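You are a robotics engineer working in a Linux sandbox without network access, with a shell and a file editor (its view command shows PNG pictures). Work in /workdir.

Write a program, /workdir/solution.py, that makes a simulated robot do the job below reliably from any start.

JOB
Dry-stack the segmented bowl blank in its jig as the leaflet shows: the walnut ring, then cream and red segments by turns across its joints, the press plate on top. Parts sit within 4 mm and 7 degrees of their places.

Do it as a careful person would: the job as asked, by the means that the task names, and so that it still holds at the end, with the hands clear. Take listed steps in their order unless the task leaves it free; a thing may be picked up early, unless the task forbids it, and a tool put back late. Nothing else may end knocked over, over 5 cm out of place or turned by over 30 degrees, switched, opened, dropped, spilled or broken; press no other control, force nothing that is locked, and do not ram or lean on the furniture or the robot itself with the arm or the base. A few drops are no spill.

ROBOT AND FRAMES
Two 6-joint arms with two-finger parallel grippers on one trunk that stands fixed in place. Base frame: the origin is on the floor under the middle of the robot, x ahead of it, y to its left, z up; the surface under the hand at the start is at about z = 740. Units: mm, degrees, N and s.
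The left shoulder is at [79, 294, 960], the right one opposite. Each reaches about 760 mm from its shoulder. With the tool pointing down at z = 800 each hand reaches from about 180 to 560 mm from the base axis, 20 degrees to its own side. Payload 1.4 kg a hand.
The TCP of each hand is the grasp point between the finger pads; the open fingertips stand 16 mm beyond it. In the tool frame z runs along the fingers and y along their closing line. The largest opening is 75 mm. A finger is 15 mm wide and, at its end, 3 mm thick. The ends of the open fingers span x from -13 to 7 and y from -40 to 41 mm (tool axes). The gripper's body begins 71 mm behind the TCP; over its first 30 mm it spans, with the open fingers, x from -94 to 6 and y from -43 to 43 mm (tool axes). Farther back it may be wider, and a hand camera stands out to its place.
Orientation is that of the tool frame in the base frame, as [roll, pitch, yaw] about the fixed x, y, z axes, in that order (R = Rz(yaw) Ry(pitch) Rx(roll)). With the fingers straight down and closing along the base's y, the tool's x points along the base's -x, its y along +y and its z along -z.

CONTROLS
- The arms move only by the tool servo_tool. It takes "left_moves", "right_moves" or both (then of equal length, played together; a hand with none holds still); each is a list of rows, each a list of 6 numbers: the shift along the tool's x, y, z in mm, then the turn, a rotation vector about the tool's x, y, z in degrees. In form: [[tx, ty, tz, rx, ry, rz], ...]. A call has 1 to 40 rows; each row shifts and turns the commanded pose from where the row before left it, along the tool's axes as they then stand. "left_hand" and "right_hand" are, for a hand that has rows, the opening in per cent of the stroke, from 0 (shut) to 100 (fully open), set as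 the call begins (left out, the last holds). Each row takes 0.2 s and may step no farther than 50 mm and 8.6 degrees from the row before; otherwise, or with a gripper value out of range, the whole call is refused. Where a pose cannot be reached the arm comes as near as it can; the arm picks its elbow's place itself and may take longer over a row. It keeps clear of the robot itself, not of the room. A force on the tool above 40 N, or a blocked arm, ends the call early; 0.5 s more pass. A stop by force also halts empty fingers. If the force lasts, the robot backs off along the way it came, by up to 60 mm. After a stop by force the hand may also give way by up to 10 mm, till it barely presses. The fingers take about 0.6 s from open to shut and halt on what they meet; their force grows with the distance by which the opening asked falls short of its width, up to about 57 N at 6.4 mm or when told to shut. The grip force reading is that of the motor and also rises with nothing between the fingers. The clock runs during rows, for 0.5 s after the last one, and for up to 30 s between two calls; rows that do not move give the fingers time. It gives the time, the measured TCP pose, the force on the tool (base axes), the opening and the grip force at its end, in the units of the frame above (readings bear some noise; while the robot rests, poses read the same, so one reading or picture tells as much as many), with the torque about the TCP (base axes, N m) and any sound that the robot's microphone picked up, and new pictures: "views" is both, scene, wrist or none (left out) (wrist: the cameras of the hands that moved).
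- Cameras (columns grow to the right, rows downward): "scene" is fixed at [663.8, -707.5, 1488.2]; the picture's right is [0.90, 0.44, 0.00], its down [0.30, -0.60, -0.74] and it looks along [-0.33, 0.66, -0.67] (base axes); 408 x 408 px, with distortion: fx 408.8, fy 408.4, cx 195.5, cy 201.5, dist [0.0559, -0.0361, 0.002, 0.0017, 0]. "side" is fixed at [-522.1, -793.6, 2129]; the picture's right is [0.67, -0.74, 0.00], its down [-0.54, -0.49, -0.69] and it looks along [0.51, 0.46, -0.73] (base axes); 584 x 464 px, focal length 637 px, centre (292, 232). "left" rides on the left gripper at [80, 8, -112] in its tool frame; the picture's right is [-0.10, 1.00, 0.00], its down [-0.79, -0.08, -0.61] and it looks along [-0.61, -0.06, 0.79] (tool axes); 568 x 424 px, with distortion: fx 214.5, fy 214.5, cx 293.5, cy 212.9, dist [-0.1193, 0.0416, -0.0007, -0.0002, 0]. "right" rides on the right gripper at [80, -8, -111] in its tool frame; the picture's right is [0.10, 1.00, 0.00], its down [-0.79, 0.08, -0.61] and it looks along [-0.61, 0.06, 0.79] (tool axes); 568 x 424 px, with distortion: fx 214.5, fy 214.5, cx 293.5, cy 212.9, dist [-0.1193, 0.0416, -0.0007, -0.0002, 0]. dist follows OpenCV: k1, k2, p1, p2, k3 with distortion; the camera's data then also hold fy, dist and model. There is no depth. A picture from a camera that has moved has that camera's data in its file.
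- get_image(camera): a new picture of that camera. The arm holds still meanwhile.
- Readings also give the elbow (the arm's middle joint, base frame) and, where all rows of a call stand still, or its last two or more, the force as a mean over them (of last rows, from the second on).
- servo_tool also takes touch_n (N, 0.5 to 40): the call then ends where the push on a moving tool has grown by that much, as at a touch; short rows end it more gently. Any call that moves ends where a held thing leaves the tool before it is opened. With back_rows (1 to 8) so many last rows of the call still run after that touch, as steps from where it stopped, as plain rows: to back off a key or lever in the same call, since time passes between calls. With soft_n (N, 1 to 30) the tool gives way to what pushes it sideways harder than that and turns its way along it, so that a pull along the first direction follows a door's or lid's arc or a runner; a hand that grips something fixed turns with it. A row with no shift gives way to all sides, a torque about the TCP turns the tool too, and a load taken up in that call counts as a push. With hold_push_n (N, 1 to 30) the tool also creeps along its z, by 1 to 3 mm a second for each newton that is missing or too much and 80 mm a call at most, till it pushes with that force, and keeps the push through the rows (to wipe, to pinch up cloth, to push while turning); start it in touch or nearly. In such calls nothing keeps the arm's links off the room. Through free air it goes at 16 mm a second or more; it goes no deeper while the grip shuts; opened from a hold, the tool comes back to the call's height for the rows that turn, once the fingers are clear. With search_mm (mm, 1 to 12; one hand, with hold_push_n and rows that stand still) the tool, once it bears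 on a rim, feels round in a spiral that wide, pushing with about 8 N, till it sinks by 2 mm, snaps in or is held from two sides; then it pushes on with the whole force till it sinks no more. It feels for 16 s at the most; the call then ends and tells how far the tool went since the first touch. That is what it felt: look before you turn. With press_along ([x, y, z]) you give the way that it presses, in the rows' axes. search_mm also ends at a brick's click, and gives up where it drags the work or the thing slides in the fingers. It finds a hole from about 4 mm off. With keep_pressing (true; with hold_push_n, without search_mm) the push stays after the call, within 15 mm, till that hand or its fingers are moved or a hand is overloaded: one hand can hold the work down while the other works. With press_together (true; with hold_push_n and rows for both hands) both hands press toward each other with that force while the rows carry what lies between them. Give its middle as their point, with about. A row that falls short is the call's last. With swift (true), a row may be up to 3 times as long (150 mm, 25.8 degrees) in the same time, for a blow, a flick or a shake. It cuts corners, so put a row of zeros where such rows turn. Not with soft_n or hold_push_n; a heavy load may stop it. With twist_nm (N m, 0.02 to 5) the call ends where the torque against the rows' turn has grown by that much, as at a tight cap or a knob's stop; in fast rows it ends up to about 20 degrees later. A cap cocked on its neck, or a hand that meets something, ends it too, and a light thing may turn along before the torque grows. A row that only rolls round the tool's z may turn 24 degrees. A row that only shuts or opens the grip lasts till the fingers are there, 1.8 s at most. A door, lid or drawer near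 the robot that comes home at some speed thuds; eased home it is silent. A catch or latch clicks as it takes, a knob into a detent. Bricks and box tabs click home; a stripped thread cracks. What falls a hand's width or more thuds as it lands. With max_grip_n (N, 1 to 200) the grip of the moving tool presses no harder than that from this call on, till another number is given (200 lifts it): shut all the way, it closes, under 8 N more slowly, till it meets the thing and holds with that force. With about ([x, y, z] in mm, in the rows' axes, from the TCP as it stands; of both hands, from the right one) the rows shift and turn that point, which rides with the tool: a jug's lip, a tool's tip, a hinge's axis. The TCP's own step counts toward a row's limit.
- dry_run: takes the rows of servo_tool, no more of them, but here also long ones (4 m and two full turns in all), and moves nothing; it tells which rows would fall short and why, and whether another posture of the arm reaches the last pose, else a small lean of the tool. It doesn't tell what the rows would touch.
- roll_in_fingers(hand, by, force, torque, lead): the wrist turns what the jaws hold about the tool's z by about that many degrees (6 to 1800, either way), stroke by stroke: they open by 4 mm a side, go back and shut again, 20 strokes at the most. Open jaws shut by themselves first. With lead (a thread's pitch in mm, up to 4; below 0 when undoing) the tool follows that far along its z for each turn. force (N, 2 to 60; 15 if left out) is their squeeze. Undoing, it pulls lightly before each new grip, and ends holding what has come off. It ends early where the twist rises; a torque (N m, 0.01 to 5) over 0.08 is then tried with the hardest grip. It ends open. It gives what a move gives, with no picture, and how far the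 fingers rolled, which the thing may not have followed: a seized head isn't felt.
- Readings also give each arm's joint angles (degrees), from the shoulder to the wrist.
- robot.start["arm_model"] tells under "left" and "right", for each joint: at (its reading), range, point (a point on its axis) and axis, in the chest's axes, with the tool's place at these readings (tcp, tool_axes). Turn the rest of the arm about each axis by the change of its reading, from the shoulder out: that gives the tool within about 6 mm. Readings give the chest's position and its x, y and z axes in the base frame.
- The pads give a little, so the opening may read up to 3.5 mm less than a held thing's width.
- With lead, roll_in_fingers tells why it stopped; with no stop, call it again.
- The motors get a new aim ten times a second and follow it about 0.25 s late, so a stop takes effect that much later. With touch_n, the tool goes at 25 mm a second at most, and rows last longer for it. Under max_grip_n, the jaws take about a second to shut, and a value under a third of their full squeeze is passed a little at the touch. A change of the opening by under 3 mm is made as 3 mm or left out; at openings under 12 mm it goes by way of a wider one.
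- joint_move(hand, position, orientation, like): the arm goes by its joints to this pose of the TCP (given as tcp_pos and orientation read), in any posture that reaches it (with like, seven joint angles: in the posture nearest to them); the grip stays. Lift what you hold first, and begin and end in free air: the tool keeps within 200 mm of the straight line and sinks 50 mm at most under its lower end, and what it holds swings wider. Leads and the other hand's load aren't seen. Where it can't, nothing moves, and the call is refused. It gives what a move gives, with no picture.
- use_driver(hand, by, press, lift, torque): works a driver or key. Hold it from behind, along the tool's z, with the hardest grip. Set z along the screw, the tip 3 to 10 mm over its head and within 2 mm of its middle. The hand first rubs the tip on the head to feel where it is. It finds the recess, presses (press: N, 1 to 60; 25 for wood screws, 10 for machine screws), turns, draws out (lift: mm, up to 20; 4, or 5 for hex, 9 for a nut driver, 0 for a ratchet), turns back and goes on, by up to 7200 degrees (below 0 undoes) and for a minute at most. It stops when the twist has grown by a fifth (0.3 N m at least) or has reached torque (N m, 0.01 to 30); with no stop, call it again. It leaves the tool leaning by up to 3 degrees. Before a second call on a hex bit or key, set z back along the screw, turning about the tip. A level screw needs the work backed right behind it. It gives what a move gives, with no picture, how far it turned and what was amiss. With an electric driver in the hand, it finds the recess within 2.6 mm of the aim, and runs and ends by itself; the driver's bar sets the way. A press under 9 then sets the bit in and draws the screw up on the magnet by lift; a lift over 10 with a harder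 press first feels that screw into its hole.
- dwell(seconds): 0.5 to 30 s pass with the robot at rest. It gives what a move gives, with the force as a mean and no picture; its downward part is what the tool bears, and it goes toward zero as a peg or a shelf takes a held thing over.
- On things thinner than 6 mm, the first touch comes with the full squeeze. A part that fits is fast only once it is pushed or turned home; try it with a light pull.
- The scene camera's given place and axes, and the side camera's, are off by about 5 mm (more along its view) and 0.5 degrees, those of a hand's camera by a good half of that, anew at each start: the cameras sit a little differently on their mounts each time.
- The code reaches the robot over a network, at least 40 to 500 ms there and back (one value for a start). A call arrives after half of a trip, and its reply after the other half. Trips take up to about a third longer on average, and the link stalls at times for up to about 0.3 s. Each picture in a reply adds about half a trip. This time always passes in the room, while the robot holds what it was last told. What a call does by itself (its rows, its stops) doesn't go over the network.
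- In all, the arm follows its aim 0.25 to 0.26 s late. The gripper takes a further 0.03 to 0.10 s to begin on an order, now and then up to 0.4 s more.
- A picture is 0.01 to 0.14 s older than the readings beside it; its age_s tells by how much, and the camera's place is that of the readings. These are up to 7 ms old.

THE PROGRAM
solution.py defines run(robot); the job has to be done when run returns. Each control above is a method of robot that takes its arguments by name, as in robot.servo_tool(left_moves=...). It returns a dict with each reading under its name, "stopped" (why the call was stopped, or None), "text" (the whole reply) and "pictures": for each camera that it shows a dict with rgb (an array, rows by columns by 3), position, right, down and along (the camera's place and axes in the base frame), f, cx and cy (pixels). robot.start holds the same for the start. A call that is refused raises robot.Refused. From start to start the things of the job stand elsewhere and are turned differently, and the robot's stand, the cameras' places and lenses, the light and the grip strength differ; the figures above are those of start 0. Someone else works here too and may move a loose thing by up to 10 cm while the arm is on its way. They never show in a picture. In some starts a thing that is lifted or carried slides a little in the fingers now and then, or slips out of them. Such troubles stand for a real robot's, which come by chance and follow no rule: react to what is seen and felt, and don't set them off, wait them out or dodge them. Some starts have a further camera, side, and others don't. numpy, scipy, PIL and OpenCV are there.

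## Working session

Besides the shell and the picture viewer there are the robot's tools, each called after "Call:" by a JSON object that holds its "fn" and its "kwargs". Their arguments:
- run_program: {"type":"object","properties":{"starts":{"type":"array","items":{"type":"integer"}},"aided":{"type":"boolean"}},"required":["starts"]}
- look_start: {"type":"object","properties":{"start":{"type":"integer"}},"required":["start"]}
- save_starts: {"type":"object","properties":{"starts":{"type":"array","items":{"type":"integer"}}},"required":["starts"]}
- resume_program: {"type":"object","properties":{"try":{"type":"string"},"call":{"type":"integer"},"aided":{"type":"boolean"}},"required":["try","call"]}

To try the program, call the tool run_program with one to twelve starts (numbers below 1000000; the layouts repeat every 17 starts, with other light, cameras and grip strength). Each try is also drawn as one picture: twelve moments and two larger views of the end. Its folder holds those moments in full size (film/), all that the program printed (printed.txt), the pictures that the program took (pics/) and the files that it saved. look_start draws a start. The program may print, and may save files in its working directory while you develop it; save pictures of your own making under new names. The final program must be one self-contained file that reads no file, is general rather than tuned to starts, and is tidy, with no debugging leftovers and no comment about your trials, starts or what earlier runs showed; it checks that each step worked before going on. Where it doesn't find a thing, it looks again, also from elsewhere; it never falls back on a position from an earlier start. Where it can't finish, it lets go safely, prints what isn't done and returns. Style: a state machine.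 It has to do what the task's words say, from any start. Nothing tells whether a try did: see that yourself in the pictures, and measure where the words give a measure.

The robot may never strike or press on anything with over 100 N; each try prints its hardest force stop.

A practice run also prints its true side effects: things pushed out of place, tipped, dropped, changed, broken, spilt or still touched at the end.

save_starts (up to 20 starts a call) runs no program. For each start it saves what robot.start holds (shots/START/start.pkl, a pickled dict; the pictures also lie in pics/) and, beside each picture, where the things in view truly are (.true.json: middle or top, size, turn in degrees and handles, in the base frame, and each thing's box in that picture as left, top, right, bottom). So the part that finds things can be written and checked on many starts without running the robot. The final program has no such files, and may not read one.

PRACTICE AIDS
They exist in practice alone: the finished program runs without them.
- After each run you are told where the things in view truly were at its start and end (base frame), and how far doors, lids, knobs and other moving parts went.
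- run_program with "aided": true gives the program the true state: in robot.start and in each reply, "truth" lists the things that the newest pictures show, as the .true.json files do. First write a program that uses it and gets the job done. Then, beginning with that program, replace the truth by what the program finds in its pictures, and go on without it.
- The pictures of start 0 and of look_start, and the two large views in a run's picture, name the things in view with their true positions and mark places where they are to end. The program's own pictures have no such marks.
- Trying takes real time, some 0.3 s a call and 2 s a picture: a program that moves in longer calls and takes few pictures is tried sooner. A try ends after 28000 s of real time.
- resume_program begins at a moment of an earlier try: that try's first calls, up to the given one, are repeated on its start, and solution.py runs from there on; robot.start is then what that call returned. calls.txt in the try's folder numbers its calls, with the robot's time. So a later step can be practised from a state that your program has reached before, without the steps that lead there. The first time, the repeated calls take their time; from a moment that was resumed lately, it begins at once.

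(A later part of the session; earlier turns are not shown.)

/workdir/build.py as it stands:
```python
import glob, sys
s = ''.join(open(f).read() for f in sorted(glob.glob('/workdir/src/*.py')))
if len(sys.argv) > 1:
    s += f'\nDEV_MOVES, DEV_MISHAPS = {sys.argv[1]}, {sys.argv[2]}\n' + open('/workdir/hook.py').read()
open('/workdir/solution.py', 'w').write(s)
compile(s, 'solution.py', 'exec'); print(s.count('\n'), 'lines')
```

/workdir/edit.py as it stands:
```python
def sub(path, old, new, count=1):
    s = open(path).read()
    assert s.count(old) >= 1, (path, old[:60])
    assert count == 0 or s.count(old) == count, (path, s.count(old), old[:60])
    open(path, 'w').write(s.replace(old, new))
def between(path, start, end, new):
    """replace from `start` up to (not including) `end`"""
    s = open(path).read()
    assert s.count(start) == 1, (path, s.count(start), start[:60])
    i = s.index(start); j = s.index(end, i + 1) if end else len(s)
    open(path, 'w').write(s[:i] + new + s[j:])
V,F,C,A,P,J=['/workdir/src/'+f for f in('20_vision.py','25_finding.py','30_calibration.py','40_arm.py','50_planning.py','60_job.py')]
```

```bash
cd /workdir && cat src/50_planning.py; cat hook.py
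```

```text
# ---------------------------------------------------------------- planning

FINGER_ROOM = 7.0
WAY_INTO_RING = 12 * Y + 22 * Z
AWKWARD, DETOUR, HOPELESS = 4.0, 4.0, 25.0  # costs
LOWER_RADIUS, UPPER_RADIUS = 45.9, 53.5
JIG_NEAREST, JIG_FARTHEST, JIG_LEFT_OFF, JIG_LIFT = 295.0, 440.0, 30.0, 15.0


def ring_places(radius, height, angles):
    return [turn((angle - 90) * Z) @ shift([0, radius, height + THICKNESS / 2]) for angle in angles]


# The leaflet's steps, each with its places in the jig's frame.
STEPS = {'walnut': ring_places(LOWER_RADIUS, 0, np.arange(0, 360, 45)),
         'cream': ring_places(UPPER_RADIUS, THICKNESS, np.arange(22.5, 360, 90)),
         'red': ring_places(UPPER_RADIUS, THICKNESS, np.arange(67.5, 360, 90)),
         'plate': [shift(2 * THICKNESS * Z)]}


def finger_sections(heights, spacing):
    """Points of a finger's gripping face, as x, z and the finger's thickness there."""
    points = []
    for z in heights:
        back, thick = (np.interp(-z, -FINGER[:, 0], FINGER[:, k]) for k in (1, 2))
        for share in np.linspace(0, 1, int((FINGER_FRONT - back) / spacing) + 2):
            points.append([back + share * (FINGER_FRONT - back), z, thick * (1 + share) / 2])
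    return np.array(points)


FINGERTIP = finger_sections(np.arange(TIP, -10, -1), 1.0) @ [[1, 0, 0], [0, 0, 1], [0, 0, 0]]
FINGER_POINTS = np.vstack([finger_sections(np.arange(TIP, -6, -3.5), 7), finger_sections(np.arange(-10, -60, -8), 12)])
BODY_POINTS = np.vstack([CAMERA, *PALM, list(itertools.product(np.linspace(-95, 8, 9), np.linspace(-45, 45, 8), [-52]))])


def hand_points(width):
    """Points of the hand's surface, with the fingers both shut on this width and open."""
    x, z, thick = FINGER_POINTS.T
    return np.vstack([BODY_POINTS, *(np.c_[x, side * y, z] for side in (1, -1)
                                     for y in (width / 2 + 0 * x, width / 2 + FINGER_ROOM + thick))])


def upright(part):
    return part.kind in LENGTHS and part.tilt > 55


def upright_frame(part):
    """For a segment that stands on a narrow face: its y is across the broad faces and its z is up."""
    up = unit(part.pose[2, :3] * [1, 1, 0])
    frame = np.eye(4)
    frame[:3, :3] = np.array([np.cross(Z, up), Z, up]).T
    return frame


SEGMENT_DEPTHS = {14.5: 0.0, 10.8: 0.7, 7.5: 2.5}  # with their costs
SEGMENT_SLIDES = [0, -4, 4, -9, 9]
SPINS = [turn(yaw * Z) for yaw in range(0, 180, 20)]


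class Grips:
    """Ways to hold a part: poses of the tool in the part's frame, and how awkward each is.

    Only a square grip holds a part truly enough to put it in the jig.
    """

    def __init__(self, tools, costs, width, square=False):
        self.tools, self.costs, self.width, self.square = np.array(tools), np.array(costs), width, square

    @classmethod
    def of(cls, part, whim=0):
        """Across a segment, or from any side on the knob or pin of something round."""
        frame = upright_frame(part) if upright(part) else np.eye(4)
        top = frame @ shift((part.shape.corners @ frame[:3, 2]).max() * Z)
        if part.kind not in LENGTHS:
            depth = 20.0 if part.kind == 'plate' else 12.0
            return cls.across([top @ spin for spin in SPINS], WIDTHS[part.kind], {depth: 0}, [0], whim, True)
        width = THICKNESS if upright(part) else WIDTHS[part.kind]
        return cls.across([top], width, SEGMENT_DEPTHS, SEGMENT_SLIDES, whim, not upright(part))

    @classmethod
    def rough(cls, part, whim):
        """For a segment that is hard to get at: on its outermost corners along one level line or another."""
        for spin in SPINS:
            corners = carry(inverse(spin), part.corners - part.position)
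            y = corners[:, 1]
            ends = corners[y < y.min() + 7], corners[y > y.max() - 7]
            top = [np.mean([end[:, 0].mean() for end in ends]), (y.min() + y.max()) / 2,
                   min(end[:, 2].max() for end in ends)]
            frame = inverse(part.pose) @ shift(part.position) @ spin @ shift(top)
            yield cls.across([frame], np.ptp(y), SEGMENT_DEPTHS, SEGMENT_SLIDES[:3], whim)

    @classmethod
    def across(cls, frames, width, depths, slides, whim, square=False):
        """The fingers close along a frame's y, with their tips at various depths below its origin."""
        tools, costs = [], []
        for frame, side, lean, depth in itertools.product(frames, (0, 180), range(-30, 41, 10), depths):
            tool = turn(side * Z) @ turn(-lean * Y) @ FINGERS_DOWN
            x, _, z = carry(tool, FINGERTIP).T
            touching = x[z < z.min() + min(depth, 12)]
            middle = (touching.min() + touching.max()) / 2
            tools += [frame @ shift([slide - middle, 0, -depth - z.min()]) @ tool for slide in slides]
            costs += [(lean / 18) ** 2 + depths[depth] + (slide / 6) ** 2 for slide in slides]
        return cls(tools, costs + min(whim, 4) * np.random.default_rng(whim).random(len(costs)), width, square)

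    def grazing(self):
        """A cost for how far each grip lowers the camera, which then sees the jig poorly."""
        return (np.minimum(self.tools[:, 2, 0], 0) / 0.2) ** 2


class Site:
    """What is known of the table: the jig, the parts and the ground."""

    def __init__(self, arms):
        self.arms = arms
        self.jig = self.ground = self.in_hand = None
        self.parts = []

    def others(self, part):
        return [thing for thing in [self.jig, *self.parts] if thing is not part]

    def on_jig(self, part):
        return (part is not self.in_hand and self.jig.gap(part.position) < JIG_RADIUS + 15
                and part.corners[:, 2].max() > self.jig.position[2] + 8)

    def load(self):
        """What lies on the jig, in the jig's frame."""
        return [Thing(part.kind, inverse(self.jig.pose) @ part.pose) for part in self.parts if self.on_jig(part)]

    def find_loose(self, views):
        """The parts that the views show besides the known ones, no more of a kind than there are."""
        known, table, found = self.others(None), self.ground.table, []
        heights = table + np.array([17, 37, 56] if self.parts else [17, 37])
        for kind in filter(self.missing, STEPS):
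            seen = find_plates(views) if kind == 'plate' else find_segments(views, kind, known, heights)
            found += seen[:self.missing(kind)]
        for part in found:
            level = self.levelled(part)
            part.pose = part.pose if level is None else level
        return found

    def move_jig(self, pose):
        for part in [part for part in self.parts if self.on_jig(part)]:
            part.pose = pose @ inverse(self.jig.pose) @ part.pose
        self.jig = Thing('jig', pose)

    def track_jig(self, view):
        """The fit of the jig where it stood, or else round there. Under the upper ring its fence tells no yaw."""
        load, loose = self.load(), [part for part in self.parts if not self.on_jig(part)]
        level = shift([*self.jig.position[:2], view.table + JIG_HEIGHT]) @ turn(heading(self.jig.pose[:3, 0]) * Z)
        yaw_doubt = 0.05 if any(part.position[2] > THICKNESS for part in load) else 1.0
        rough = locate(view, loaded_jig(load), level, spread(2.5, 2.5, 1.2, 0.4, 0.4, yaw_doubt), loose).pose
        fit = refine(view, self.jig.shape, rough, rough, spread(0.5, 0.5, 0.4, 0.15, 0.15, yaw_doubt / 2),
                     loose + [Thing(part.kind, rough @ part.pose) for part in load])
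        if fit.support < 0.7:
            fit = find_jig(view, level, load)
        if fit:
            self.move_jig(fit.pose)
        return fit

    def align(self, views):
        """Follows a turn of the jig, and makes the views agree on where it stands."""
        turned = np.median([find_turn(view, self.load(), self.jig.pose) for view in views])
        if abs(turned) > 1:
            self.move_jig(self.jig.pose @ turn(turned * Z))
        for view, fit in [(view, self.track_jig(view)) for view in views]:
            if fit:
                view.correct(self.jig.pose @ inverse(fit.pose))

    def levelled(self, part):
        """The pose of a part that lies flat on the ground, the jig or the lower ring, at its true height; else None."""
        if self.on_jig(part):
            floors = self.jig.position[2] + THICKNESS * np.arange(3)
        else:
            floors = [part.position[2] - self.ground.distance(part.position)]
        for height in floors - part.shape.corners[:, 2].min():
            if part.tilt < 6 and abs(part.position[2] - height) < (4.5 if self.on_jig(part) else 6.5):
                return shift([*part.position[:2], height]) @ turn(heading(part.pose[:3, 0]) * Z)
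        return None

    def measure_near(self, views, part, others):
        """The best reading of a part about where it should be."""
        kind, level = part.kind, self.levelled(part)
        pose = part.pose if level is None else level
        stacked = level is not None and self.on_jig(part) and kind in LENGTHS
        if kind == 'plate':
            doubts = [spread(4, 4, 2.5, 1, 1, 0.1)]
        elif stacked:
            doubts = [spread(off, off, 0.4, 0.4, 0.4, 1.6 * off) for off in (1.3, 4)]
        else:
            doubts = [lie_doubt(pose, 4, 2) if level is None else spread(4, 4, 0.8, 0.3, 0.3, 6)]
        guesses = [confirm(views, kind, pose, doubts[0], others)]
        if guesses[0].merit < SURE or not stacked:
            guesses += [confirm(views, kind, locate(view, part.shape, pose, doubt, others).pose, doubts[0], others,
                                0.05 * (rank + stacked)) for view in views for rank, doubt in enumerate(doubts)]
        return best_of(guesses)

    def measure(self, views, part):
        """The best reading of a known part: about where it should be, or else near there and lying anyhow."""
        others = self.others(part)
        found = self.measure_near(views, part, others)
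        if part.kind == 'plate' or found.merit > (FAIR if self.on_jig(part) else SURE):
            return found
        guesses = [confirm(views, part.kind, seed.pose, lie_doubt(seed.pose, 2, 2), others) for view in views
                   for seed in guess_segments(view, part.kind, others, [part.position[2]], part.position)]
        if guesses:
            guess = self.measure_near(views, best_of(guesses), others)
            guess.merit -= 0.1
            return best_of([found, guess])
        return found

    def shows(self, view, part):
        """Whether the view shows enough of a part to judge it by."""
        return (view.shows(view.project(part.corners)).mean() > 0.8
                and Outline(view, part.shape, part.pose, self.others(part)).count > 11)

    def find_again(self, views, part, least=FAIR):
        """Measures a known part anew by those views that show it. Returns the merit, or 0 if that is too low."""
        showing = [view for view in views if self.shows(view, part)]
        found = showing and self.measure(showing, part)
        if not found or found.merit < least:
            return 0.0
        part.pose = found.pose
        return found.merit

    def exposed(self):
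        """The parts on the jig that nothing covers."""
        return [part for part in self.parts if self.on_jig(part) and not any(
            other.position[2] > part.position[2] + 6 and other.gap(part.position) < other.shape.radius + 5
            for other in self.parts)]

    def missing(self, kind):
        return len(STEPS[kind]) - sum(part.kind == kind for part in self.parts)

    def find_seated(self, views):
        """Looks for missing parts in the empty places."""
        for kind, places in self.progress()[1].items():
            for part in (Thing(kind, self.jig.pose @ place) for place in places if self.missing(kind)):
                showing = [view for view in views if self.shows(view, part)]
                if showing and all(other.distance(part.position) > 7.5 for other in self.parts):
                    part = self.measure_near(showing, part, self.others(part))
                    if part.merit > FAIR and self.in_a_place(part):
                        self.parts.append(part)

    def out_of_reach(self, place):
        """How far a jig at this place is from where the hands work well all round it."""
        reach = min(np.hypot(*(place - arm_base(arm.side))[:2]) for arm in self.arms)
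        return max(reach - JIG_FARTHEST, JIG_NEAREST - place[0], 0)

    def way_for_jig(self, excess):
        """The shift over free ground that leaves the least excess; None where there is little to gain."""
        def free(way):
            rim = here + way + (JIG_RADIUS + 2) * np.c_[COMPASS, 0 * COMPASS[:, 0]]
            return (np.ptp(self.ground.distance(rim)) < 1
                    and all(part.gap(here + way) > JIG_RADIUS + part.shape.radius for part in loose))

        here, loose = self.jig.position, [part for part in self.parts if not self.on_jig(part)]
        ways = [way for angle in range(0, 360, 10)
                for way in itertools.takewhile(free, np.outer(range(15, 141, 5), direction(angle)))
                if excess(here + way) < excess(here) - 10]
        return min(ways, key=lambda way: excess(here + way) + 0.3 * np.linalg.norm(way), default=None)

    def sits(self, part, place):
        miss = step_between(place, inverse(self.jig.pose) @ part.pose)
        turned = miss[3:5] if part.kind == 'plate' else miss[3:]
        return np.hypot(*miss[:2]) < 2.5 and abs(miss[2]) < 3.5 and np.linalg.norm(turned) < 5

    def in_a_place(self, part):
        return any(self.sits(part, place) for place in STEPS[part.kind])

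    def progress(self):
        """The parts that sit in their places on sound footing, and the empty places of each step."""
        seated, empty, gaps = [], {}, []
        for kind, places in STEPS.items():
            empty[kind] = []
            for place in places:
                part = next((part for part in self.parts if part.kind == kind and self.sits(part, place)), None)
                reach = 70 if kind == 'plate' else 30
                if part and not any(gap[2] < place[2, 3] - 5 and np.hypot(*(gap - place[:3, 3])[:2]) < reach
                                    for gap in gaps):
                    seated.append(part)
                else:
                    empty[kind].append(place)
                    gaps.append(place[:3, 3])
        return seated, {kind: places for kind, places in empty.items() if places}

    def next_step(self):
        return next(iter(self.progress()[1]), None)

    def clearance(self, tools, width, obstacles):
        points = carry(tools, hand_points(width))
        room = self.ground.distance(points)
        for thing in obstacles:
            low, high = thing.corners.min(0) - 6, thing.corners.max(0) + 6
            near = np.all((points > low) & (points < high), -1)
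            if near.any():
                room[near] = np.minimum(room[near], thing.distance(points[near]))
        return room.min(1)

    def effort(self, pose, grips, obstacles, way_in=25 * Z, least_room=0.8, leeway=0):
        """For each arm and grip, how hard it is to hold the part at this pose; infinite where it can't be."""
        tools, opening = pose @ grips.tools, grips.width + 2 * FINGER_ROOM
        effort = np.max([[arm.strain(shift(way) @ tools, opening, leeway) for arm in self.arms]
                         for way in (0 * Z, way_in)], axis=0)
        reached = (effort < HOPELESS).any(0)
        if reached.any():
            near = [thing for thing in obstacles if thing.gap(pose[:3, 3]) < 150 + thing.shape.radius]
            room = self.clearance(tools[reached], grips.width, near)
            effort[:, reached] += np.where(room > least_room, 2 * ramp(room, 4, 0) ** 2, np.inf)
        return np.where(effort < HOPELESS, effort, np.inf)

    def free_spots(self, part, count=10):
        """Level places with room for the part and the fingers, nearest to its way to the jig first."""
        need = 8 + part.shape.radius
        free = self.ground.room > need
        for thing in self.others(part):
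            free &= np.linalg.norm(GRID - thing.position[:2], axis=-1) > need + 4 + min(thing.shape.radius, JIG_RADIUS)
        places = GRID[free & (GRID[..., 0] > 245)]
        reach = np.max([np.linalg.norm(places - arm_base(arm.side)[:2], axis=1) for arm in self.arms], axis=0)
        detour = sum(np.linalg.norm(places - thing.position[:2], axis=1) for thing in (part, self.jig))
        spots = []
        for place in places[np.argsort(detour + 3 * np.maximum(reach, 440))]:
            if all(np.hypot(*(place - spot[:2])) > 40 for spot in spots):
                spots.append(np.r_[place, -self.ground.distance(np.r_[place, 0])])
                if len(spots) == count:
                    break
        return spots


def set_down_poses(part, spot):
    """Poses in which to let go of the part there; an upright one is tilted so far that it falls flat."""
    turns = [turn(tilt * X) @ inverse(upright_frame(part)) for tilt in (55, -55)] if upright(part) else [np.eye(4)]
    rise = [(3 if upright(part) else 0) - carry(pose, part.shape.corners)[:, 2].min() for pose in turns]
    return [shift(spot + up * Z) @ turn(yaw * Z) @ pose for pose, up in zip(turns, rise) for yaw in range(0, 360, 30)]


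class Options:
    """Poses that a part might have, with the effort for each pose, arm and grip."""

    def __init__(self, site, grips, poses, efforts, in_jig=False):
        self.site, self.grips, self.poses, self.efforts, self.in_jig = site, grips, poses, np.array(efforts), in_jig
        self.least = (self.efforts + grips.costs).min()

    @classmethod
    def as_it_lies(cls, site, part, grips):
        obstacles = site.others(part)
        return cls(site, grips, [part.pose], [site.effort(part.pose, grips, obstacles)])

    @classmethod
    def in_place(cls, site, kind, place, grips, obstacles):
        """A segment in its place, or the plate turned in any way."""
        poses = [site.jig.pose @ place @ spin for spin in (SPINS if kind == 'plate' else SPINS[:1])]
        efforts = [site.effort(pose, grips, obstacles, pose[:3, :3] @ WAY_INTO_RING) for pose in poses]
        return cls(site, grips, poses, efforts + grips.grazing(), in_jig=True)

    @classmethod
    def on_table(cls, site, part, grips, fallback):
        """The part at free spots, the first ones preferred; failing these, at the fallback pose."""
        choices = [(pose, 0.1 * rank) for rank, spot in enumerate(site.free_spots(part))
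                   for pose in set_down_poses(part, spot)] + [(fallback, HOPELESS)]
        efforts = [cost + site.effort(pose, grips, site.others(part)) for pose, cost in choices]
        return cls(site, grips, [pose for pose, _ in choices], efforts)


class Move:
    """The easiest way to take a part from where it lies to one of the poses offered."""

    def __init__(self, part, start, end):
        total = start.efforts[0] + end.efforts.min(0) + start.grips.costs
        arm, grip = np.unravel_index(total.argmin(), total.shape)
        self.part, self.origin, self.site, self.cost = part, part.pose, start.site, total.min()
        self.arm, self.grip, self.width = self.site.arms[arm], start.grips.tools[grip], start.grips.width
        self.aim_at(end, end.efforts[:, arm, grip].argmin())

    def aim_at(self, options, choice):
        self.choice, self.in_jig = choice, options.in_jig
        self.end = (inverse(self.site.jig.pose) if self.in_jig else np.eye(4)) @ options.poses[choice]

    def goal(self, offset=0 * Z):
        """The part's pose at its end, or off it: along its place's axes in the jig, else along the base's."""
        return self.site.jig.pose @ self.end @ shift(offset) if self.in_jig else shift(offset) @ self.end


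def ways_to_take(site, part, whim):
    """The usual grips or, where these are much harder, rough ones."""
    usual = Options.as_it_lies(site, part, Grips.of(part, whim))
    if usual.least < AWKWARD or part.kind not in LENGTHS:
        return usual
    ways = [usual] + [Options.as_it_lies(site, part, grips) for grips in Grips.rough(part, whim)]
    return min(ways, key=lambda way: way.least + DETOUR * (way is not usual))


def move_aside(site, part, start, place=None):
    """A move to a free spot, and the cost of going on from there to the place."""
    spots = Options.on_table(site, part, start.grips, part.pose)
    onward = np.zeros(len(spots.poses))
    if place:
        onward = (spots.efforts + place.efforts.min(0) + start.grips.costs).min((1, 2))
    spots.efforts += onward[:, None, None]
    move = Move(part, start, spots)
    return move, onward[move.choice]


def possible_moves(site, whim):
    """Moves that bring the job on, the best first. `whim` varies the choice of grips after a failure."""
    seated, empty = site.progress()
    kind, places = next(iter(empty.items()))
    loose = [part for part in site.parts if part not in seated]
    strays = sorted((part for part in loose if site.on_jig(part)), key=lambda part: -part.position[2])
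    wanted = strays or [part for part in loose if part.kind == kind]
    starts = {part: ways_to_take(site, part, whim) for part in wanted}
    ready = [part for part in wanted if part.kind == kind and len(strays) < 2 and starts[part].grips.square]
    if ready:
        obstacles = [thing for thing in site.others(None) if thing not in strays]
        ends = [Options.in_place(site, kind, place, starts[ready[0]].grips, obstacles) for place in places]
        moves = [[Move(part, starts[part], end) for end in ends] for part in ready]
        costs = np.array([[move.cost for move in row] for row in moves])
        relayed = np.array([[starts[part].least + end.least + DETOUR for end in ends] for part in ready])
        apart = [3.0 * all(part.gap(end.poses[0][:3, 3]) > 45 for part in seated) for end in ends]
        pairs = zip(*linear_sum_assignment(np.minimum(costs, relayed).clip(0, 99)))
        for i, j in sorted(pairs, key=lambda pair: min(costs[pair], relayed[pair]) + apart[pair[1]]):
            if relayed[i, j] < costs[i, j]:
                relay, onward = move_aside(site, ready[i], starts[ready[i]], ends[j])
                if onward < costs[i, j] - DETOUR / 2:
                    yield relay
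            yield moves[i][j]
    for part in wanted:
        if part in strays or part not in ready:
            yield move_aside(site, part, starts[part])[0]


# ======================= development only
import pickle, time as _time
np.set_printoptions(precision=1, suppress=True, linewidth=200)
LOG = []
KIND = {'walnut segment': 'walnut', 'maple segment': 'cream', 'padauk segment': 'red', 'ring jig': 'jig'}
class Recorder:
    def __init__(s, robot):
        s.robot, s.start, s.Refused, s.n, s.truth, s.t, s.state = robot, robot.start, robot.Refused, 0, None, 0, ''
    def __getattr__(s, name):
        def call(**kw):
            s.n += 1
            r = getattr(s.robot, name)(**kw)
            s.t = r.get('time_s', s.t)
            if name == 'get_image':
                s.truth = r.get('truth'); s.rgb = r['pictures'][kw['camera']]['rgb']
            else:
                LOG.append(dict(type='call', n=s.n, name=name, state=s.state, kw=kw, r={k: v for k, v in r.items() if k not in ('pictures', 'truth')}))
            return r
        return call
def _truth_of(rec, kind, pos):
    c = [t for t in rec.truth or [] if KIND.get(t['name']) == kind]
    return min(c, key=lambda t: np.linalg.norm(t['centre'] - pos)) if c else None
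def _belief(job):
    return dict(jig=job.site.jig and job.site.jig.pose.copy(), parts=[(p.kind, p.pose.copy()) for p in job.site.parts], hold=job.hold,
                part=job.site.parts.index(job.move.part) if job.move and job.move.part in job.site.parts else None,
                goal=job.move and job.move.goal(), first=job.first_hold)
def _worst(job):
    S = job.site; out = []
    for p in S.parts:
        if S.on_jig(p):
            m = min((step_between(pl, inverse(S.jig.pose) @ p.pose) for pl in STEPS[p.kind]), key=lambda m: np.linalg.norm(m[:3]))
            out.append([np.hypot(*m[:2]), abs(m[2]), np.hypot(*m[3:5]), abs(m[5]) * (p.kind != 'plate')])
    return np.max(out, 0) if out else None
def run(robot):
    rec = Recorder(robot); job = Job(rec)
    look = Arm.look
    def logged_look(arm):
        v = look(arm)
        LOG.append(dict(type='view', n=rec.n, state=rec.state, arm=arm.name, q=arm.q, opening=arm.opening, truth=rec.truth, tool=v.tool, mount=arm.calibration.mount,
                        table=arm.table, jpg=cv2.imencode('.png', rec.rgb)[1], before=_belief(job)))
        return v
    Arm.look = logged_look
    def wrap(name):
        f = getattr(job, name)
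        def state():
            rec.state = name; m0 = job.move
            try: return f()
            finally:
                LOG.append(dict(type='state', name=name, n=rec.n, t=rec.t, after=_belief(job)))
                m = job.move; s = ''
                if name == 'plan' and m and m is not m0:
                    s = f"{m.part.kind} {m.part.position} tilt {m.part.tilt:.0f} {m.arm.name} cost {m.cost:.1f} lean {angle_between(m.grip[:3,2],-Z):.0f} -> {'jig' if m.in_jig else 'spot'} {m.end[:3,3]}"
                if name == 'survey': s = f"{[(k, sum(p.kind == k for p in job.site.parts)) for k in STEPS]} merit {min([p.merit for p in job.site.parts] or [0]):.2f}"
                if name == 'verify': s = f"{job.step} worst {_worst(job)}"
                if name == 'inspect' and m.in_jig: s = f"miss {step_between(np.eye(4), inverse(job.site.jig.pose @ m.end) @ m.part.pose)[[0,1,2,5]]}"
                if name == 'draw_jig': s = f'{m.origin[:2,3]} -> {m.end[:2,3]} at {job.site.jig.position}'
                if s or name not in ('approach', 'grip', 'carry', 'release', 'fit_segment', 'plan', 'inspect'): print(f'[{rec.n} {rec.t:.0f}s {_time.process_time():.0f}c] {name} {s}', flush=True)
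        state.__name__ = name
        setattr(job, name, state)
    for name in ('calibrate survey plan approach grip carry fit_segment fit_plate set_aside release inspect recover draw_jig verify finish').split():
        if hasattr(job, name): wrap(name)
    for name in ('take_aim', 'track_jig', 'look_at_jig', 'touch_down', 'look_for'):
        def wrap2(name, f):
            def g(*a):
                try: return f(*a)
                finally:
                    LOG.append(dict(type=name, n=rec.n, after=_belief(job)))
                    if name == 'look_for': print(f'   [{rec.n}] look_for {a[0].kind} {a[0].position} {a[0] in job.site.parts}', flush=True)
            setattr(job, name, g)
        wrap2(name, getattr(job, name))
    job.MOST_MOVES = DEV_MOVES or job.MOST_MOVES; job.MOST_MISHAPS = DEV_MISHAPS or job.MOST_MISHAPS
    try: job.run()
    except Exception:
        import traceback; print(traceback.format_exc())
    finally:
        pickle.dump(dict(log=LOG, cal={a.name: (a.calibration.values, a.calibration.given_mount) for a in job.arms},
                         start={k: v for k, v in robot.start.items()}), open('log.pkl', 'wb'))
        print(' ' * 3000)
```

```bash
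cd /workdir && python - <<'E'
from edit import *
sub(P, "if abs(turned) > 1:", "if abs(turned) > 0.7:")
E
python build.py 45 8 && cat pr2.sh
```

```text
2148 lines
#!/bin/bash
# one-line digest of runs: only the unusual lines
for r in "$@"; do
echo "== $r: $(grep -c '] plan' runs/$r/printed.txt) plans, $(grep -c '] verify' runs/$r/printed.txt) verifies, $(grep -c -- '-> spot' runs/$r/printed.txt) spots"
grep -v '^ *$' runs/$r/printed.txt | grep -B1 -v '] recover\|] set_aside\|] plan\|] inspect\|] verify\|] calibrate\|] fit_plate\|] finish\|] survey\|look_for.*True' | grep -v '^--' | sed 's/  */ /g; s/ [0-9]*s [0-9]*c//; s/\[ /[/g' | cut -c1-120 | head -${N:-24}
done
```

View /workdir/start0/pics/000_scene.png

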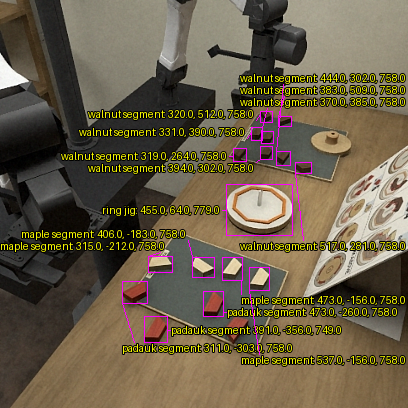

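Call:
{"fn": "run_program", "kwargs": {"starts": [16,50,47,44,13,34,31,18], "aided": true}}

```text
start 16: the program ran to its end; ended at 1682 s after 813 calls; force stops 0; side effects: none; picture: runs/021_start16/film.png
truly, at the start (base frame, mm): ring jig middle [480.0, 22.0, 779.0], turned -90.0 degrees; walnut segment middle [369.0, 217.0, 758.0], turned -90.0 degrees; walnut segment middle [371.0, 307.0, 758.0], turned -96.0 degrees; walnut segment middle [361.0, 430.0, 758.0], turned 149.0 degrees; walnut segment middle [437.0, 195.0, 758.0], turned 66.0 degrees; walnut segment middle [431.0, 306.0, 758.0], turned -88.0 degrees; walnut segment middle [432.0, 396.0, 758.0], turned -94.0 degrees; walnut segment middle [494.0, 215.0, 758.0], turned -87.0 degrees; walnut segment middle [589.0, 184.0, 758.0], turned 13.0 degrees; maple segment middle [398.0, -217.0, 758.0], turned 22.0 degrees; padauk segment middle [395.0, -318.0, 758.0], turned 110.0 degrees; maple segment middle [456.0, -188.0, 758.0], turned -80.0 degrees; padauk segment middle [479.0, -306.0, 758.0], turned -81.0 degrees; maple segment middle [520.0, -183.0, 758.0], turned -92.0 degrees; padauk segment middle [580.0, -355.0, 753.0], turned -172.0 degrees; maple segment middle [589.0, -152.0, 758.0], turned 91.0 degrees
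truly, at the end (base frame, mm): ring jig middle [452.0, 47.0, 779.0], turned -80.0 degrees; walnut segment middle [414.0, 72.0, 775.0], turned -124.0 degrees; walnut segment middle [407.0, 38.0, 775.0], turned -79.0 degrees; walnut segment middle [443.0, 91.0, 775.0], turned -169.0 degrees; walnut segment middle [496.0, 56.0, 775.0], turned 100.0 degrees; walnut segment middle [426.0, 9.0, 775.0], turned -35.0 degrees; walnut segment middle [478.0, 85.0, 775.0], turned 145.0 degrees; walnut segment middle [460.0, 1.0, 775.0], turned 11.0 degrees; maple segment middle [480.0, 3.0, 793.0], turned 33.0 degrees; padauk segment middle [441.0, -5.0, 793.0], turned -12.0 degrees; maple segment middle [423.0, 92.0, 793.0], turned -146.0 degrees; padauk segment middle [399.0, 59.0, 793.0], turned -102.0 degrees; maple segment middle [406.0, 18.0, 793.0], turned -57.0 degrees; padauk segment middle [463.0, 99.0, 793.0], turned 168.0 degrees; maple segment middle [496.0, 76.0, 793.0], turned 122.0 degrees; padauk segment middle [502.0, 37.0, 793.0], turned 78.0 degrees

start 50: the program ran to its end; ended at 2450 s after 1104 calls; force stops 0; side effects: none; picture: runs/021_start50/film.png
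truly, at the start (base frame, mm): ring jig middle [480.0, 22.0, 779.0], turned -90.0 degrees; walnut segment middle [369.0, 217.0, 758.0], turned -90.0 degrees; walnut segment middle [371.0, 307.0, 758.0], turned -96.0 degrees; walnut segment middle [361.0, 430.0, 758.0], turned 149.0 degrees; walnut segment middle [437.0, 195.0, 758.0], turned 66.0 degrees; walnut segment middle [431.0, 306.0, 758.0], turned -88.0 degrees; walnut segment middle [432.0, 396.0, 758.0], turned -94.0 degrees; walnut segment middle [494.0, 215.0, 758.0], turned -87.0 degrees; walnut segment middle [589.0, 184.0, 758.0], turned 13.0 degrees; maple segment middle [398.0, -217.0, 758.0], turned 22.0 degrees; padauk segment middle [395.0, -318.0, 758.0], turned 110.0 degrees; maple segment middle [456.0, -188.0, 758.0], turned -80.0 degrees; padauk segment middle [479.0, -306.0, 758.0], turned -81.0 degrees; maple segment middle [520.0, -183.0, 758.0], turned -92.0 degrees; padauk segment middle [580.0, -355.0, 753.0], turned -172.0 degrees; maple segment middle [589.0, -152.0, 758.0], turned 91.0 degrees
truly, at the end (base frame, mm): ring jig middle [508.0, -12.0, 779.0], turned -77.0 degrees; walnut segment middle [486.0, -49.0, 775.0], turned -31.0 degrees; walnut segment middle [468.0, 13.0, 775.0], turned -122.0 degrees; walnut segment middle [530.0, 27.0, 775.0], turned 148.0 degrees; walnut segment middle [496.0, 34.0, 775.0], turned -167.0 degrees; walnut segment middle [463.0, -21.0, 775.0], turned -77.0 degrees; walnut segment middle [552.0, 0.0, 775.0], turned 104.0 degrees; walnut segment middle [547.0, -35.0, 775.0], turned 59.0 degrees; walnut segment middle [520.0, -55.0, 775.0], turned 14.0 degrees; maple segment middle [539.0, -55.0, 793.0], turned 36.0 degrees; padauk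 segment middle [501.0, -65.0, 793.0], turned -9.0 degrees; maple segment middle [466.0, -42.0, 793.0], turned -53.0 degrees; padauk segment middle [513.0, 39.0, 793.0], turned 172.0 degrees; maple segment middle [474.0, 32.0, 793.0], turned -143.0 degrees; padauk segment middle [455.0, -4.0, 793.0], turned -98.0 degrees; maple segment middle [549.0, 18.0, 793.0], turned 127.0 degrees

start 47: the program ran to its end; ended at 1868 s after 820 calls; force stops 0; side effects: none; picture: runs/021_start47/film.png
truly, at the start (base frame, mm): ring jig middle [504.0, 32.0, 779.0], turned -78.0 degrees; walnut segment middle [347.0, 233.0, 758.0], turned -48.0 degrees; walnut segment middle [377.0, 375.0, 758.0], turned -96.0 degrees; walnut segment middle [374.0, 440.0, 758.0], turned -95.0 degrees; walnut segment middle [415.0, 229.0, 758.0], turned 36.0 degrees; walnut segment middle [422.0, 343.0, 758.0], turned -94.0 degrees; walnut segment middle [435.0, 423.0, 758.0], turned 83.0 degrees; walnut segment middle [475.0, 245.0, 758.0], turned -93.0 degrees; walnut segment middle [547.0, 212.0, 758.0], turned -69.0 degrees; maple segment middle [369.0, -232.0, 758.0], turned -63.0 degrees; padauk segment middle [354.0, -309.0, 758.0], turned 158.0 degrees; maple segment middle [459.0, -206.0, 758.0], turned -84.0 degrees; padauk segment middle [469.0, -279.0, 758.0], turned -131.0 degrees; maple segment middle [523.0, -206.0, 758.0], turned -96.0 degrees; padauk segment middle [465.0, -413.0, 749.0], turned -68.0 degrees; maple segment middle [587.0, -206.0, 758.0], turned -95.0 degrees
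truly, at the end (base frame, mm): ring jig middle [481.0, 48.0, 779.0], turned -75.0 degrees; walnut segment middle [443.0, 71.0, 775.0], turned -120.0 degrees; walnut segment middle [470.0, 93.0, 775.0], turned -165.0 degrees; walnut segment middle [526.0, 61.0, 775.0], turned 105.0 degrees; walnut segment middle [461.0, 12.0, 775.0], turned -30.0 degrees; walnut segment middle [436.0, 37.0, 775.0], turned -76.0 degrees; walnut segment middle [504.0, 88.0, 775.0], turned 150.0 degrees; walnut segment middle [522.0, 27.0, 775.0], turned 61.0 degrees; walnut segment middle [495.0, 5.0, 775.0], turned 16.0 degrees; maple segment middle [448.0, 91.0, 793.0], turned -142.0 degrees; padauk segment middle [428.0, 55.0, 793.0], turned -98.0 degrees; maple segment middle [523.0, 82.0, 793.0], turned 128.0 degrees; padauk segment middle [488.0, 102.0, 793.0], turned 173.0 degrees; maple segment middle [513.0, 8.0, 793.0], turned 38.0 degrees; padauk segment middle [475.0, -3.0, 793.0], turned -7.0 degrees; maple segment middle [438.0, 17.0, 793.0], turned -52.0 degrees

start 44: the program ran to its end; ended at 1544 s after 771 calls; force stops 0; side effects: none; picture: runs/021_start44/film.png
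truly, at the start (base frame, mm): ring jig middle [452.0, 3.0, 779.0], turned 104.0 degrees; walnut segment middle [299.0, 167.0, 754.0], turned -162.0 degrees; walnut segment middle [352.0, 300.0, 758.0], turned 55.0 degrees; walnut segment middle [312.0, 404.0, 758.0], turned -83.0 degrees; walnut segment middle [388.0, 230.0, 758.0], turned -89.0 degrees; walnut segment middle [402.0, 334.0, 758.0], turned -78.0 degrees; walnut segment middle [375.0, 461.0, 758.0], turned 157.0 degrees; walnut segment middle [452.0, 236.0, 758.0], turned -81.0 degrees; walnut segment middle [557.0, 215.0, 758.0], turned -105.0 degrees; maple segment middle [325.0, -221.0, 758.0], turned -156.0 degrees; padauk segment middle [317.0, -384.0, 753.0], turned 171.0 degrees; maple segment middle [409.0, -206.0, 758.0], turned -84.0 degrees; padauk segment middle [409.0, -310.0, 758.0], turned -90.0 degrees; maple segment middle [473.0, -206.0, 758.0], turned -96.0 degrees; padauk segment middle [441.0, -412.0, 749.0], turned 74.0 degrees; maple segment middle [554.0, -246.0, 758.0], turned -69.0 degrees
truly, at the end (base frame, mm): ring jig middle [436.0, -16.0, 779.0], turned 94.0 degrees; walnut segment middle [407.0, -51.0, 775.0], turned -41.0 degrees; walnut segment middle [390.0, -18.0, 775.0], turned -86.0 degrees; walnut segment middle [465.0, 19.0, 775.0], turned 140.0 degrees; walnut segment middle [471.0, -46.0, 775.0], turned 49.0 degrees; walnut segment middle [440.0, -62.0, 775.0], turned 4.0 degrees; maple segment middle [412.0, 33.0, 793.0], turned -153.0 degrees; padauk segment middle [452.0, 34.0, 793.0], turned 162.0 degrees; maple segment middle [459.0, -64.0, 793.0], turned 26.0 degrees; padauk segment middle [419.0, -68.0, 793.0], turned -19.0 degrees; maple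 segment middle [387.0, -41.0, 793.0], turned -64.0 degrees; padauk segment middle [487.0, -34.0, 793.0], turned 72.0 degrees; maple segment middle [482.0, 7.0, 793.0], turned 117.0 degrees; padauk segment middle [385.0, 2.0, 793.0], turned -108.0 degrees; press plate middle [435.0, -16.0, 822.0], turned 103.0 degrees; walnut segments board middle [429.0, 329.0, 744.0], turned -85.0 degrees

start 13: the program ran to its end; ended at 1658 s after 810 calls; force stops 0; side effects: none; picture: runs/021_start13/film.png
truly, at the start (base frame, mm): ring jig middle [504.0, 32.0, 779.0], turned -78.0 degrees; walnut segment middle [347.0, 233.0, 758.0], turned -48.0 degrees; walnut segment middle [377.0, 375.0, 758.0], turned -96.0 degrees; walnut segment middle [374.0, 440.0, 758.0], turned -95.0 degrees; walnut segment middle [415.0, 229.0, 758.0], turned 36.0 degrees; walnut segment middle [422.0, 343.0, 758.0], turned -94.0 degrees; walnut segment middle [435.0, 423.0, 758.0], turned 83.0 degrees; walnut segment middle [475.0, 245.0, 758.0], turned -93.0 degrees; walnut segment middle [547.0, 212.0, 758.0], turned -69.0 degrees; maple segment middle [369.0, -232.0, 758.0], turned -63.0 degrees; padauk segment middle [354.0, -309.0, 758.0], turned 158.0 degrees; maple segment middle [459.0, -206.0, 758.0], turned -84.0 degrees; padauk segment middle [469.0, -279.0, 758.0], turned -131.0 degrees; maple segment middle [523.0, -206.0, 758.0], turned -96.0 degrees; padauk segment middle [465.0, -413.0, 749.0], turned -68.0 degrees; maple segment middle [587.0, -206.0, 758.0], turned -95.0 degrees
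truly, at the end (base frame, mm): ring jig middle [474.0, 49.0, 779.0], turned -76.0 degrees; walnut segment middle [435.0, 73.0, 775.0], turned -122.0 degrees; walnut segment middle [514.0, 26.0, 775.0], turned 59.0 degrees; walnut segment middle [519.0, 60.0, 775.0], turned 104.0 degrees; walnut segment middle [450.0, 11.0, 775.0], turned -31.0 degrees; walnut segment middle [429.0, 39.0, 775.0], turned -77.0 degrees; walnut segment middle [463.0, 93.0, 775.0], turned -166.0 degrees; walnut segment middle [498.0, 89.0, 775.0], turned 149.0 degrees; walnut segment middle [486.0, 5.0, 775.0], turned 14.0 degrees; maple segment middle [506.0, 7.0, 793.0], turned 35.0 degrees; padauk segment middle [483.0, 102.0, 793.0], turned 172.0 degrees; maple segment middle [443.0, 93.0, 793.0], turned -143.0 degrees; padauk segment middle [421.0, 58.0, 793.0], turned -99.0 degrees; maple segment middle [518.0, 82.0, 793.0], turned 127.0 degrees; padauk segment middle [466.0, -3.0, 793.0], turned -9.0 degrees; maple segment middle [431.0, 17.0, 793.0], turned -53.0 degrees

start 34: the program ran to its end; ended at 2042 s after 835 calls; force stops 0; side effects: none; picture: runs/021_start34/film.png
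truly, at the start (base frame, mm): ring jig middle [455.0, 64.0, 779.0], turned -30.0 degrees; walnut segment middle [319.0, 264.0, 758.0], turned 85.0 degrees; walnut segment middle [331.0, 390.0, 758.0], turned -93.0 degrees; walnut segment middle [320.0, 512.0, 758.0], turned -50.0 degrees; walnut segment middle [394.0, 302.0, 758.0], turned -92.0 degrees; walnut segment middle [370.0, 385.0, 758.0], turned -89.0 degrees; walnut segment middle [383.0, 509.0, 758.0], turned 55.0 degrees; walnut segment middle [444.0, 302.0, 758.0], turned 85.0 degrees; walnut segment middle [517.0, 281.0, 758.0], turned -143.0 degrees; maple segment middle [315.0, -212.0, 758.0], turned 33.0 degrees; padauk segment middle [311.0, -303.0, 758.0], turned -121.0 degrees; maple segment middle [406.0, -183.0, 758.0], turned 166.0 degrees; padauk segment middle [391.0, -356.0, 749.0], turned -89.0 degrees; maple segment middle [473.0, -156.0, 758.0], turned -96.0 degrees; padauk segment middle [473.0, -260.0, 758.0], turned -89.0 degrees; maple segment middle [537.0, -156.0, 758.0], turned -95.0 degrees
truly, at the end (base frame, mm): ring jig middle [439.0, 73.0, 779.0], turned -29.0 degrees; walnut segment middle [400.0, 96.0, 775.0], turned -119.0 degrees; walnut segment middle [416.0, 34.0, 775.0], turned -29.0 degrees; walnut segment middle [427.0, 117.0, 775.0], turned -164.0 degrees; walnut segment middle [481.0, 51.0, 775.0], turned 61.0 degrees; walnut segment middle [395.0, 61.0, 775.0], turned -75.0 degrees; walnut segment middle [453.0, 28.0, 775.0], turned 16.0 degrees; walnut segment middle [462.0, 114.0, 775.0], turned 151.0 degrees; walnut segment middle [484.0, 85.0, 775.0], turned 106.0 degrees; maple segment middle [474.0, 30.0, 793.0], turned 38.0 degrees; padauk segment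 middle [386.0, 79.0, 793.0], turned -96.0 degrees; maple segment middle [483.0, 106.0, 793.0], turned 129.0 degrees; padauk segment middle [433.0, 18.0, 793.0], turned -7.0 degrees; maple segment middle [406.0, 116.0, 793.0], turned -141.0 degrees; padauk segment middle [448.0, 126.0, 793.0], turned 174.0 degrees; maple segment middle [398.0, 39.0, 793.0], turned -52.0 degrees

start 31: the program ran to its end; ended at 1506 s after 769 calls; force stops 0; side effects: none; picture: runs/021_start31/film.png
truly, at the start (base frame, mm): ring jig middle [450.0, 73.0, 779.0], turned -74.0 degrees; walnut segment middle [312.0, 297.0, 758.0], turned -180.0 degrees; walnut segment middle [330.0, 344.0, 758.0], turned 176.0 degrees; walnut segment middle [329.0, 419.0, 758.0], turned -112.0 degrees; walnut segment middle [364.0, 226.0, 758.0], turned 173.0 degrees; walnut segment middle [398.0, 354.0, 758.0], turned -85.0 degrees; walnut segment middle [395.0, 444.0, 758.0], turned -91.0 degrees; walnut segment middle [467.0, 267.0, 758.0], turned -84.0 degrees; walnut segment middle [531.0, 269.0, 758.0], turned -90.0 degrees; maple segment middle [280.0, -188.0, 758.0], turned 95.0 degrees; padauk segment middle [289.0, -351.0, 755.0], turned -152.0 degrees; maple segment middle [397.0, -149.0, 758.0], turned -94.0 degrees; padauk segment middle [403.0, -333.0, 758.0], turned 166.0 degrees; maple segment middle [456.0, -170.0, 758.0], turned -93.0 degrees; padauk segment middle [461.0, -274.0, 758.0], turned -86.0 degrees; maple segment middle [520.0, -167.0, 758.0], turned -92.0 degrees
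truly, at the end (base frame, mm): ring jig middle [445.0, 82.0, 779.0], turned -71.0 degrees; walnut segment middle [429.0, 125.0, 775.0], turned -161.0 degrees; walnut segment middle [466.0, 123.0, 775.0], turned 154.0 degrees; walnut segment middle [403.0, 102.0, 775.0], turned -116.0 degrees; walnut segment middle [489.0, 97.0, 775.0], turned 109.0 degrees; walnut segment middle [401.0, 67.0, 775.0], turned -71.0 degrees; walnut segment middle [487.0, 62.0, 775.0], turned 64.0 degrees; walnut segment middle [423.0, 41.0, 775.0], turned -26.0 degrees; walnut segment middle [459.0, 38.0, 775.0], turned 19.0 degrees; maple segment middle [485.0, 118.0, 793.0], turned 132.0 degrees; padauk segment middle [499.0, 80.0, 793.0], turned 87.0 degrees; maple segment middle [410.0, 121.0, 793.0], turned -138.0 degrees; padauk segment middle [449.0, 136.0, 793.0], turned 177.0 degrees; maple segment middle [481.0, 40.0, 793.0], turned 41.0 degrees; padauk segment middle [443.0, 28.0, 793.0], turned -3.0 degrees; maple segment middle [405.0, 47.0, 793.0], turned -48.0 degrees

start 18: the program ran to its end; ended at 1627 s after 840 calls; force stops 0; side effects: none; picture: runs/021_start18/film.png
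truly, at the start (base frame, mm): ring jig middle [401.0, 99.0, 779.0], turned 15.0 degrees; walnut segment middle [210.0, 308.0, 752.0], turned -108.0 degrees; walnut segment middle [266.0, 390.0, 758.0], turned -78.0 degrees; walnut segment middle [278.0, 513.0, 758.0], turned -176.0 degrees; walnut segment middle [341.0, 298.0, 758.0], turned -93.0 degrees; walnut segment middle [339.0, 388.0, 758.0], turned -86.0 degrees; walnut segment middle [373.0, 481.0, 758.0], turned 91.0 degrees; walnut segment middle [396.0, 327.0, 758.0], turned -67.0 degrees; walnut segment middle [459.0, 338.0, 758.0], turned -44.0 degrees; maple segment middle [295.0, -139.0, 758.0], turned 96.0 degrees; padauk segment middle [256.0, -215.0, 758.0], turned 27.0 degrees; maple segment middle [359.0, -106.0, 758.0], turned -84.0 degrees; padauk segment middle [354.0, -182.0, 758.0], turned 127.0 degrees; maple segment middle [423.0, -106.0, 758.0], turned -96.0 degrees; padauk segment middle [428.0, -182.0, 758.0], turned 36.0 degrees; maple segment middle [500.0, -68.0, 758.0], turned -92.0 degrees
truly, at the end (base frame, mm): ring jig middle [401.0, 99.0, 779.0], turned 15.0 degrees; walnut segment middle [414.0, 54.0, 775.0], turned -165.0 degrees; walnut segment middle [361.0, 121.0, 775.0], turned -120.0 degrees; walnut segment middle [446.0, 111.0, 775.0], turned 105.0 degrees; walnut segment middle [388.0, 143.0, 775.0], turned -164.0 degrees; walnut segment middle [378.0, 59.0, 775.0], turned -30.0 degrees; walnut segment middle [357.0, 87.0, 775.0], turned -76.0 degrees; walnut segment middle [423.0, 139.0, 775.0], turned 151.0 degrees; walnut segment middle [442.0, 76.0, 775.0], turned 60.0 degrees; maple segment middle [444.0, 133.0, 793.0], turned 129.0 degrees; padauk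 segment middle [409.0, 154.0, 793.0], turned 173.0 degrees; maple segment middle [435.0, 56.0, 793.0], turned 38.0 degrees; padauk segment middle [346.0, 106.0, 793.0], turned -97.0 degrees; maple segment middle [369.0, 142.0, 793.0], turned -141.0 degrees; padauk segment middle [396.0, 44.0, 793.0], turned -8.0 degrees; maple segment middle [358.0, 66.0, 793.0], turned -53.0 degrees
```

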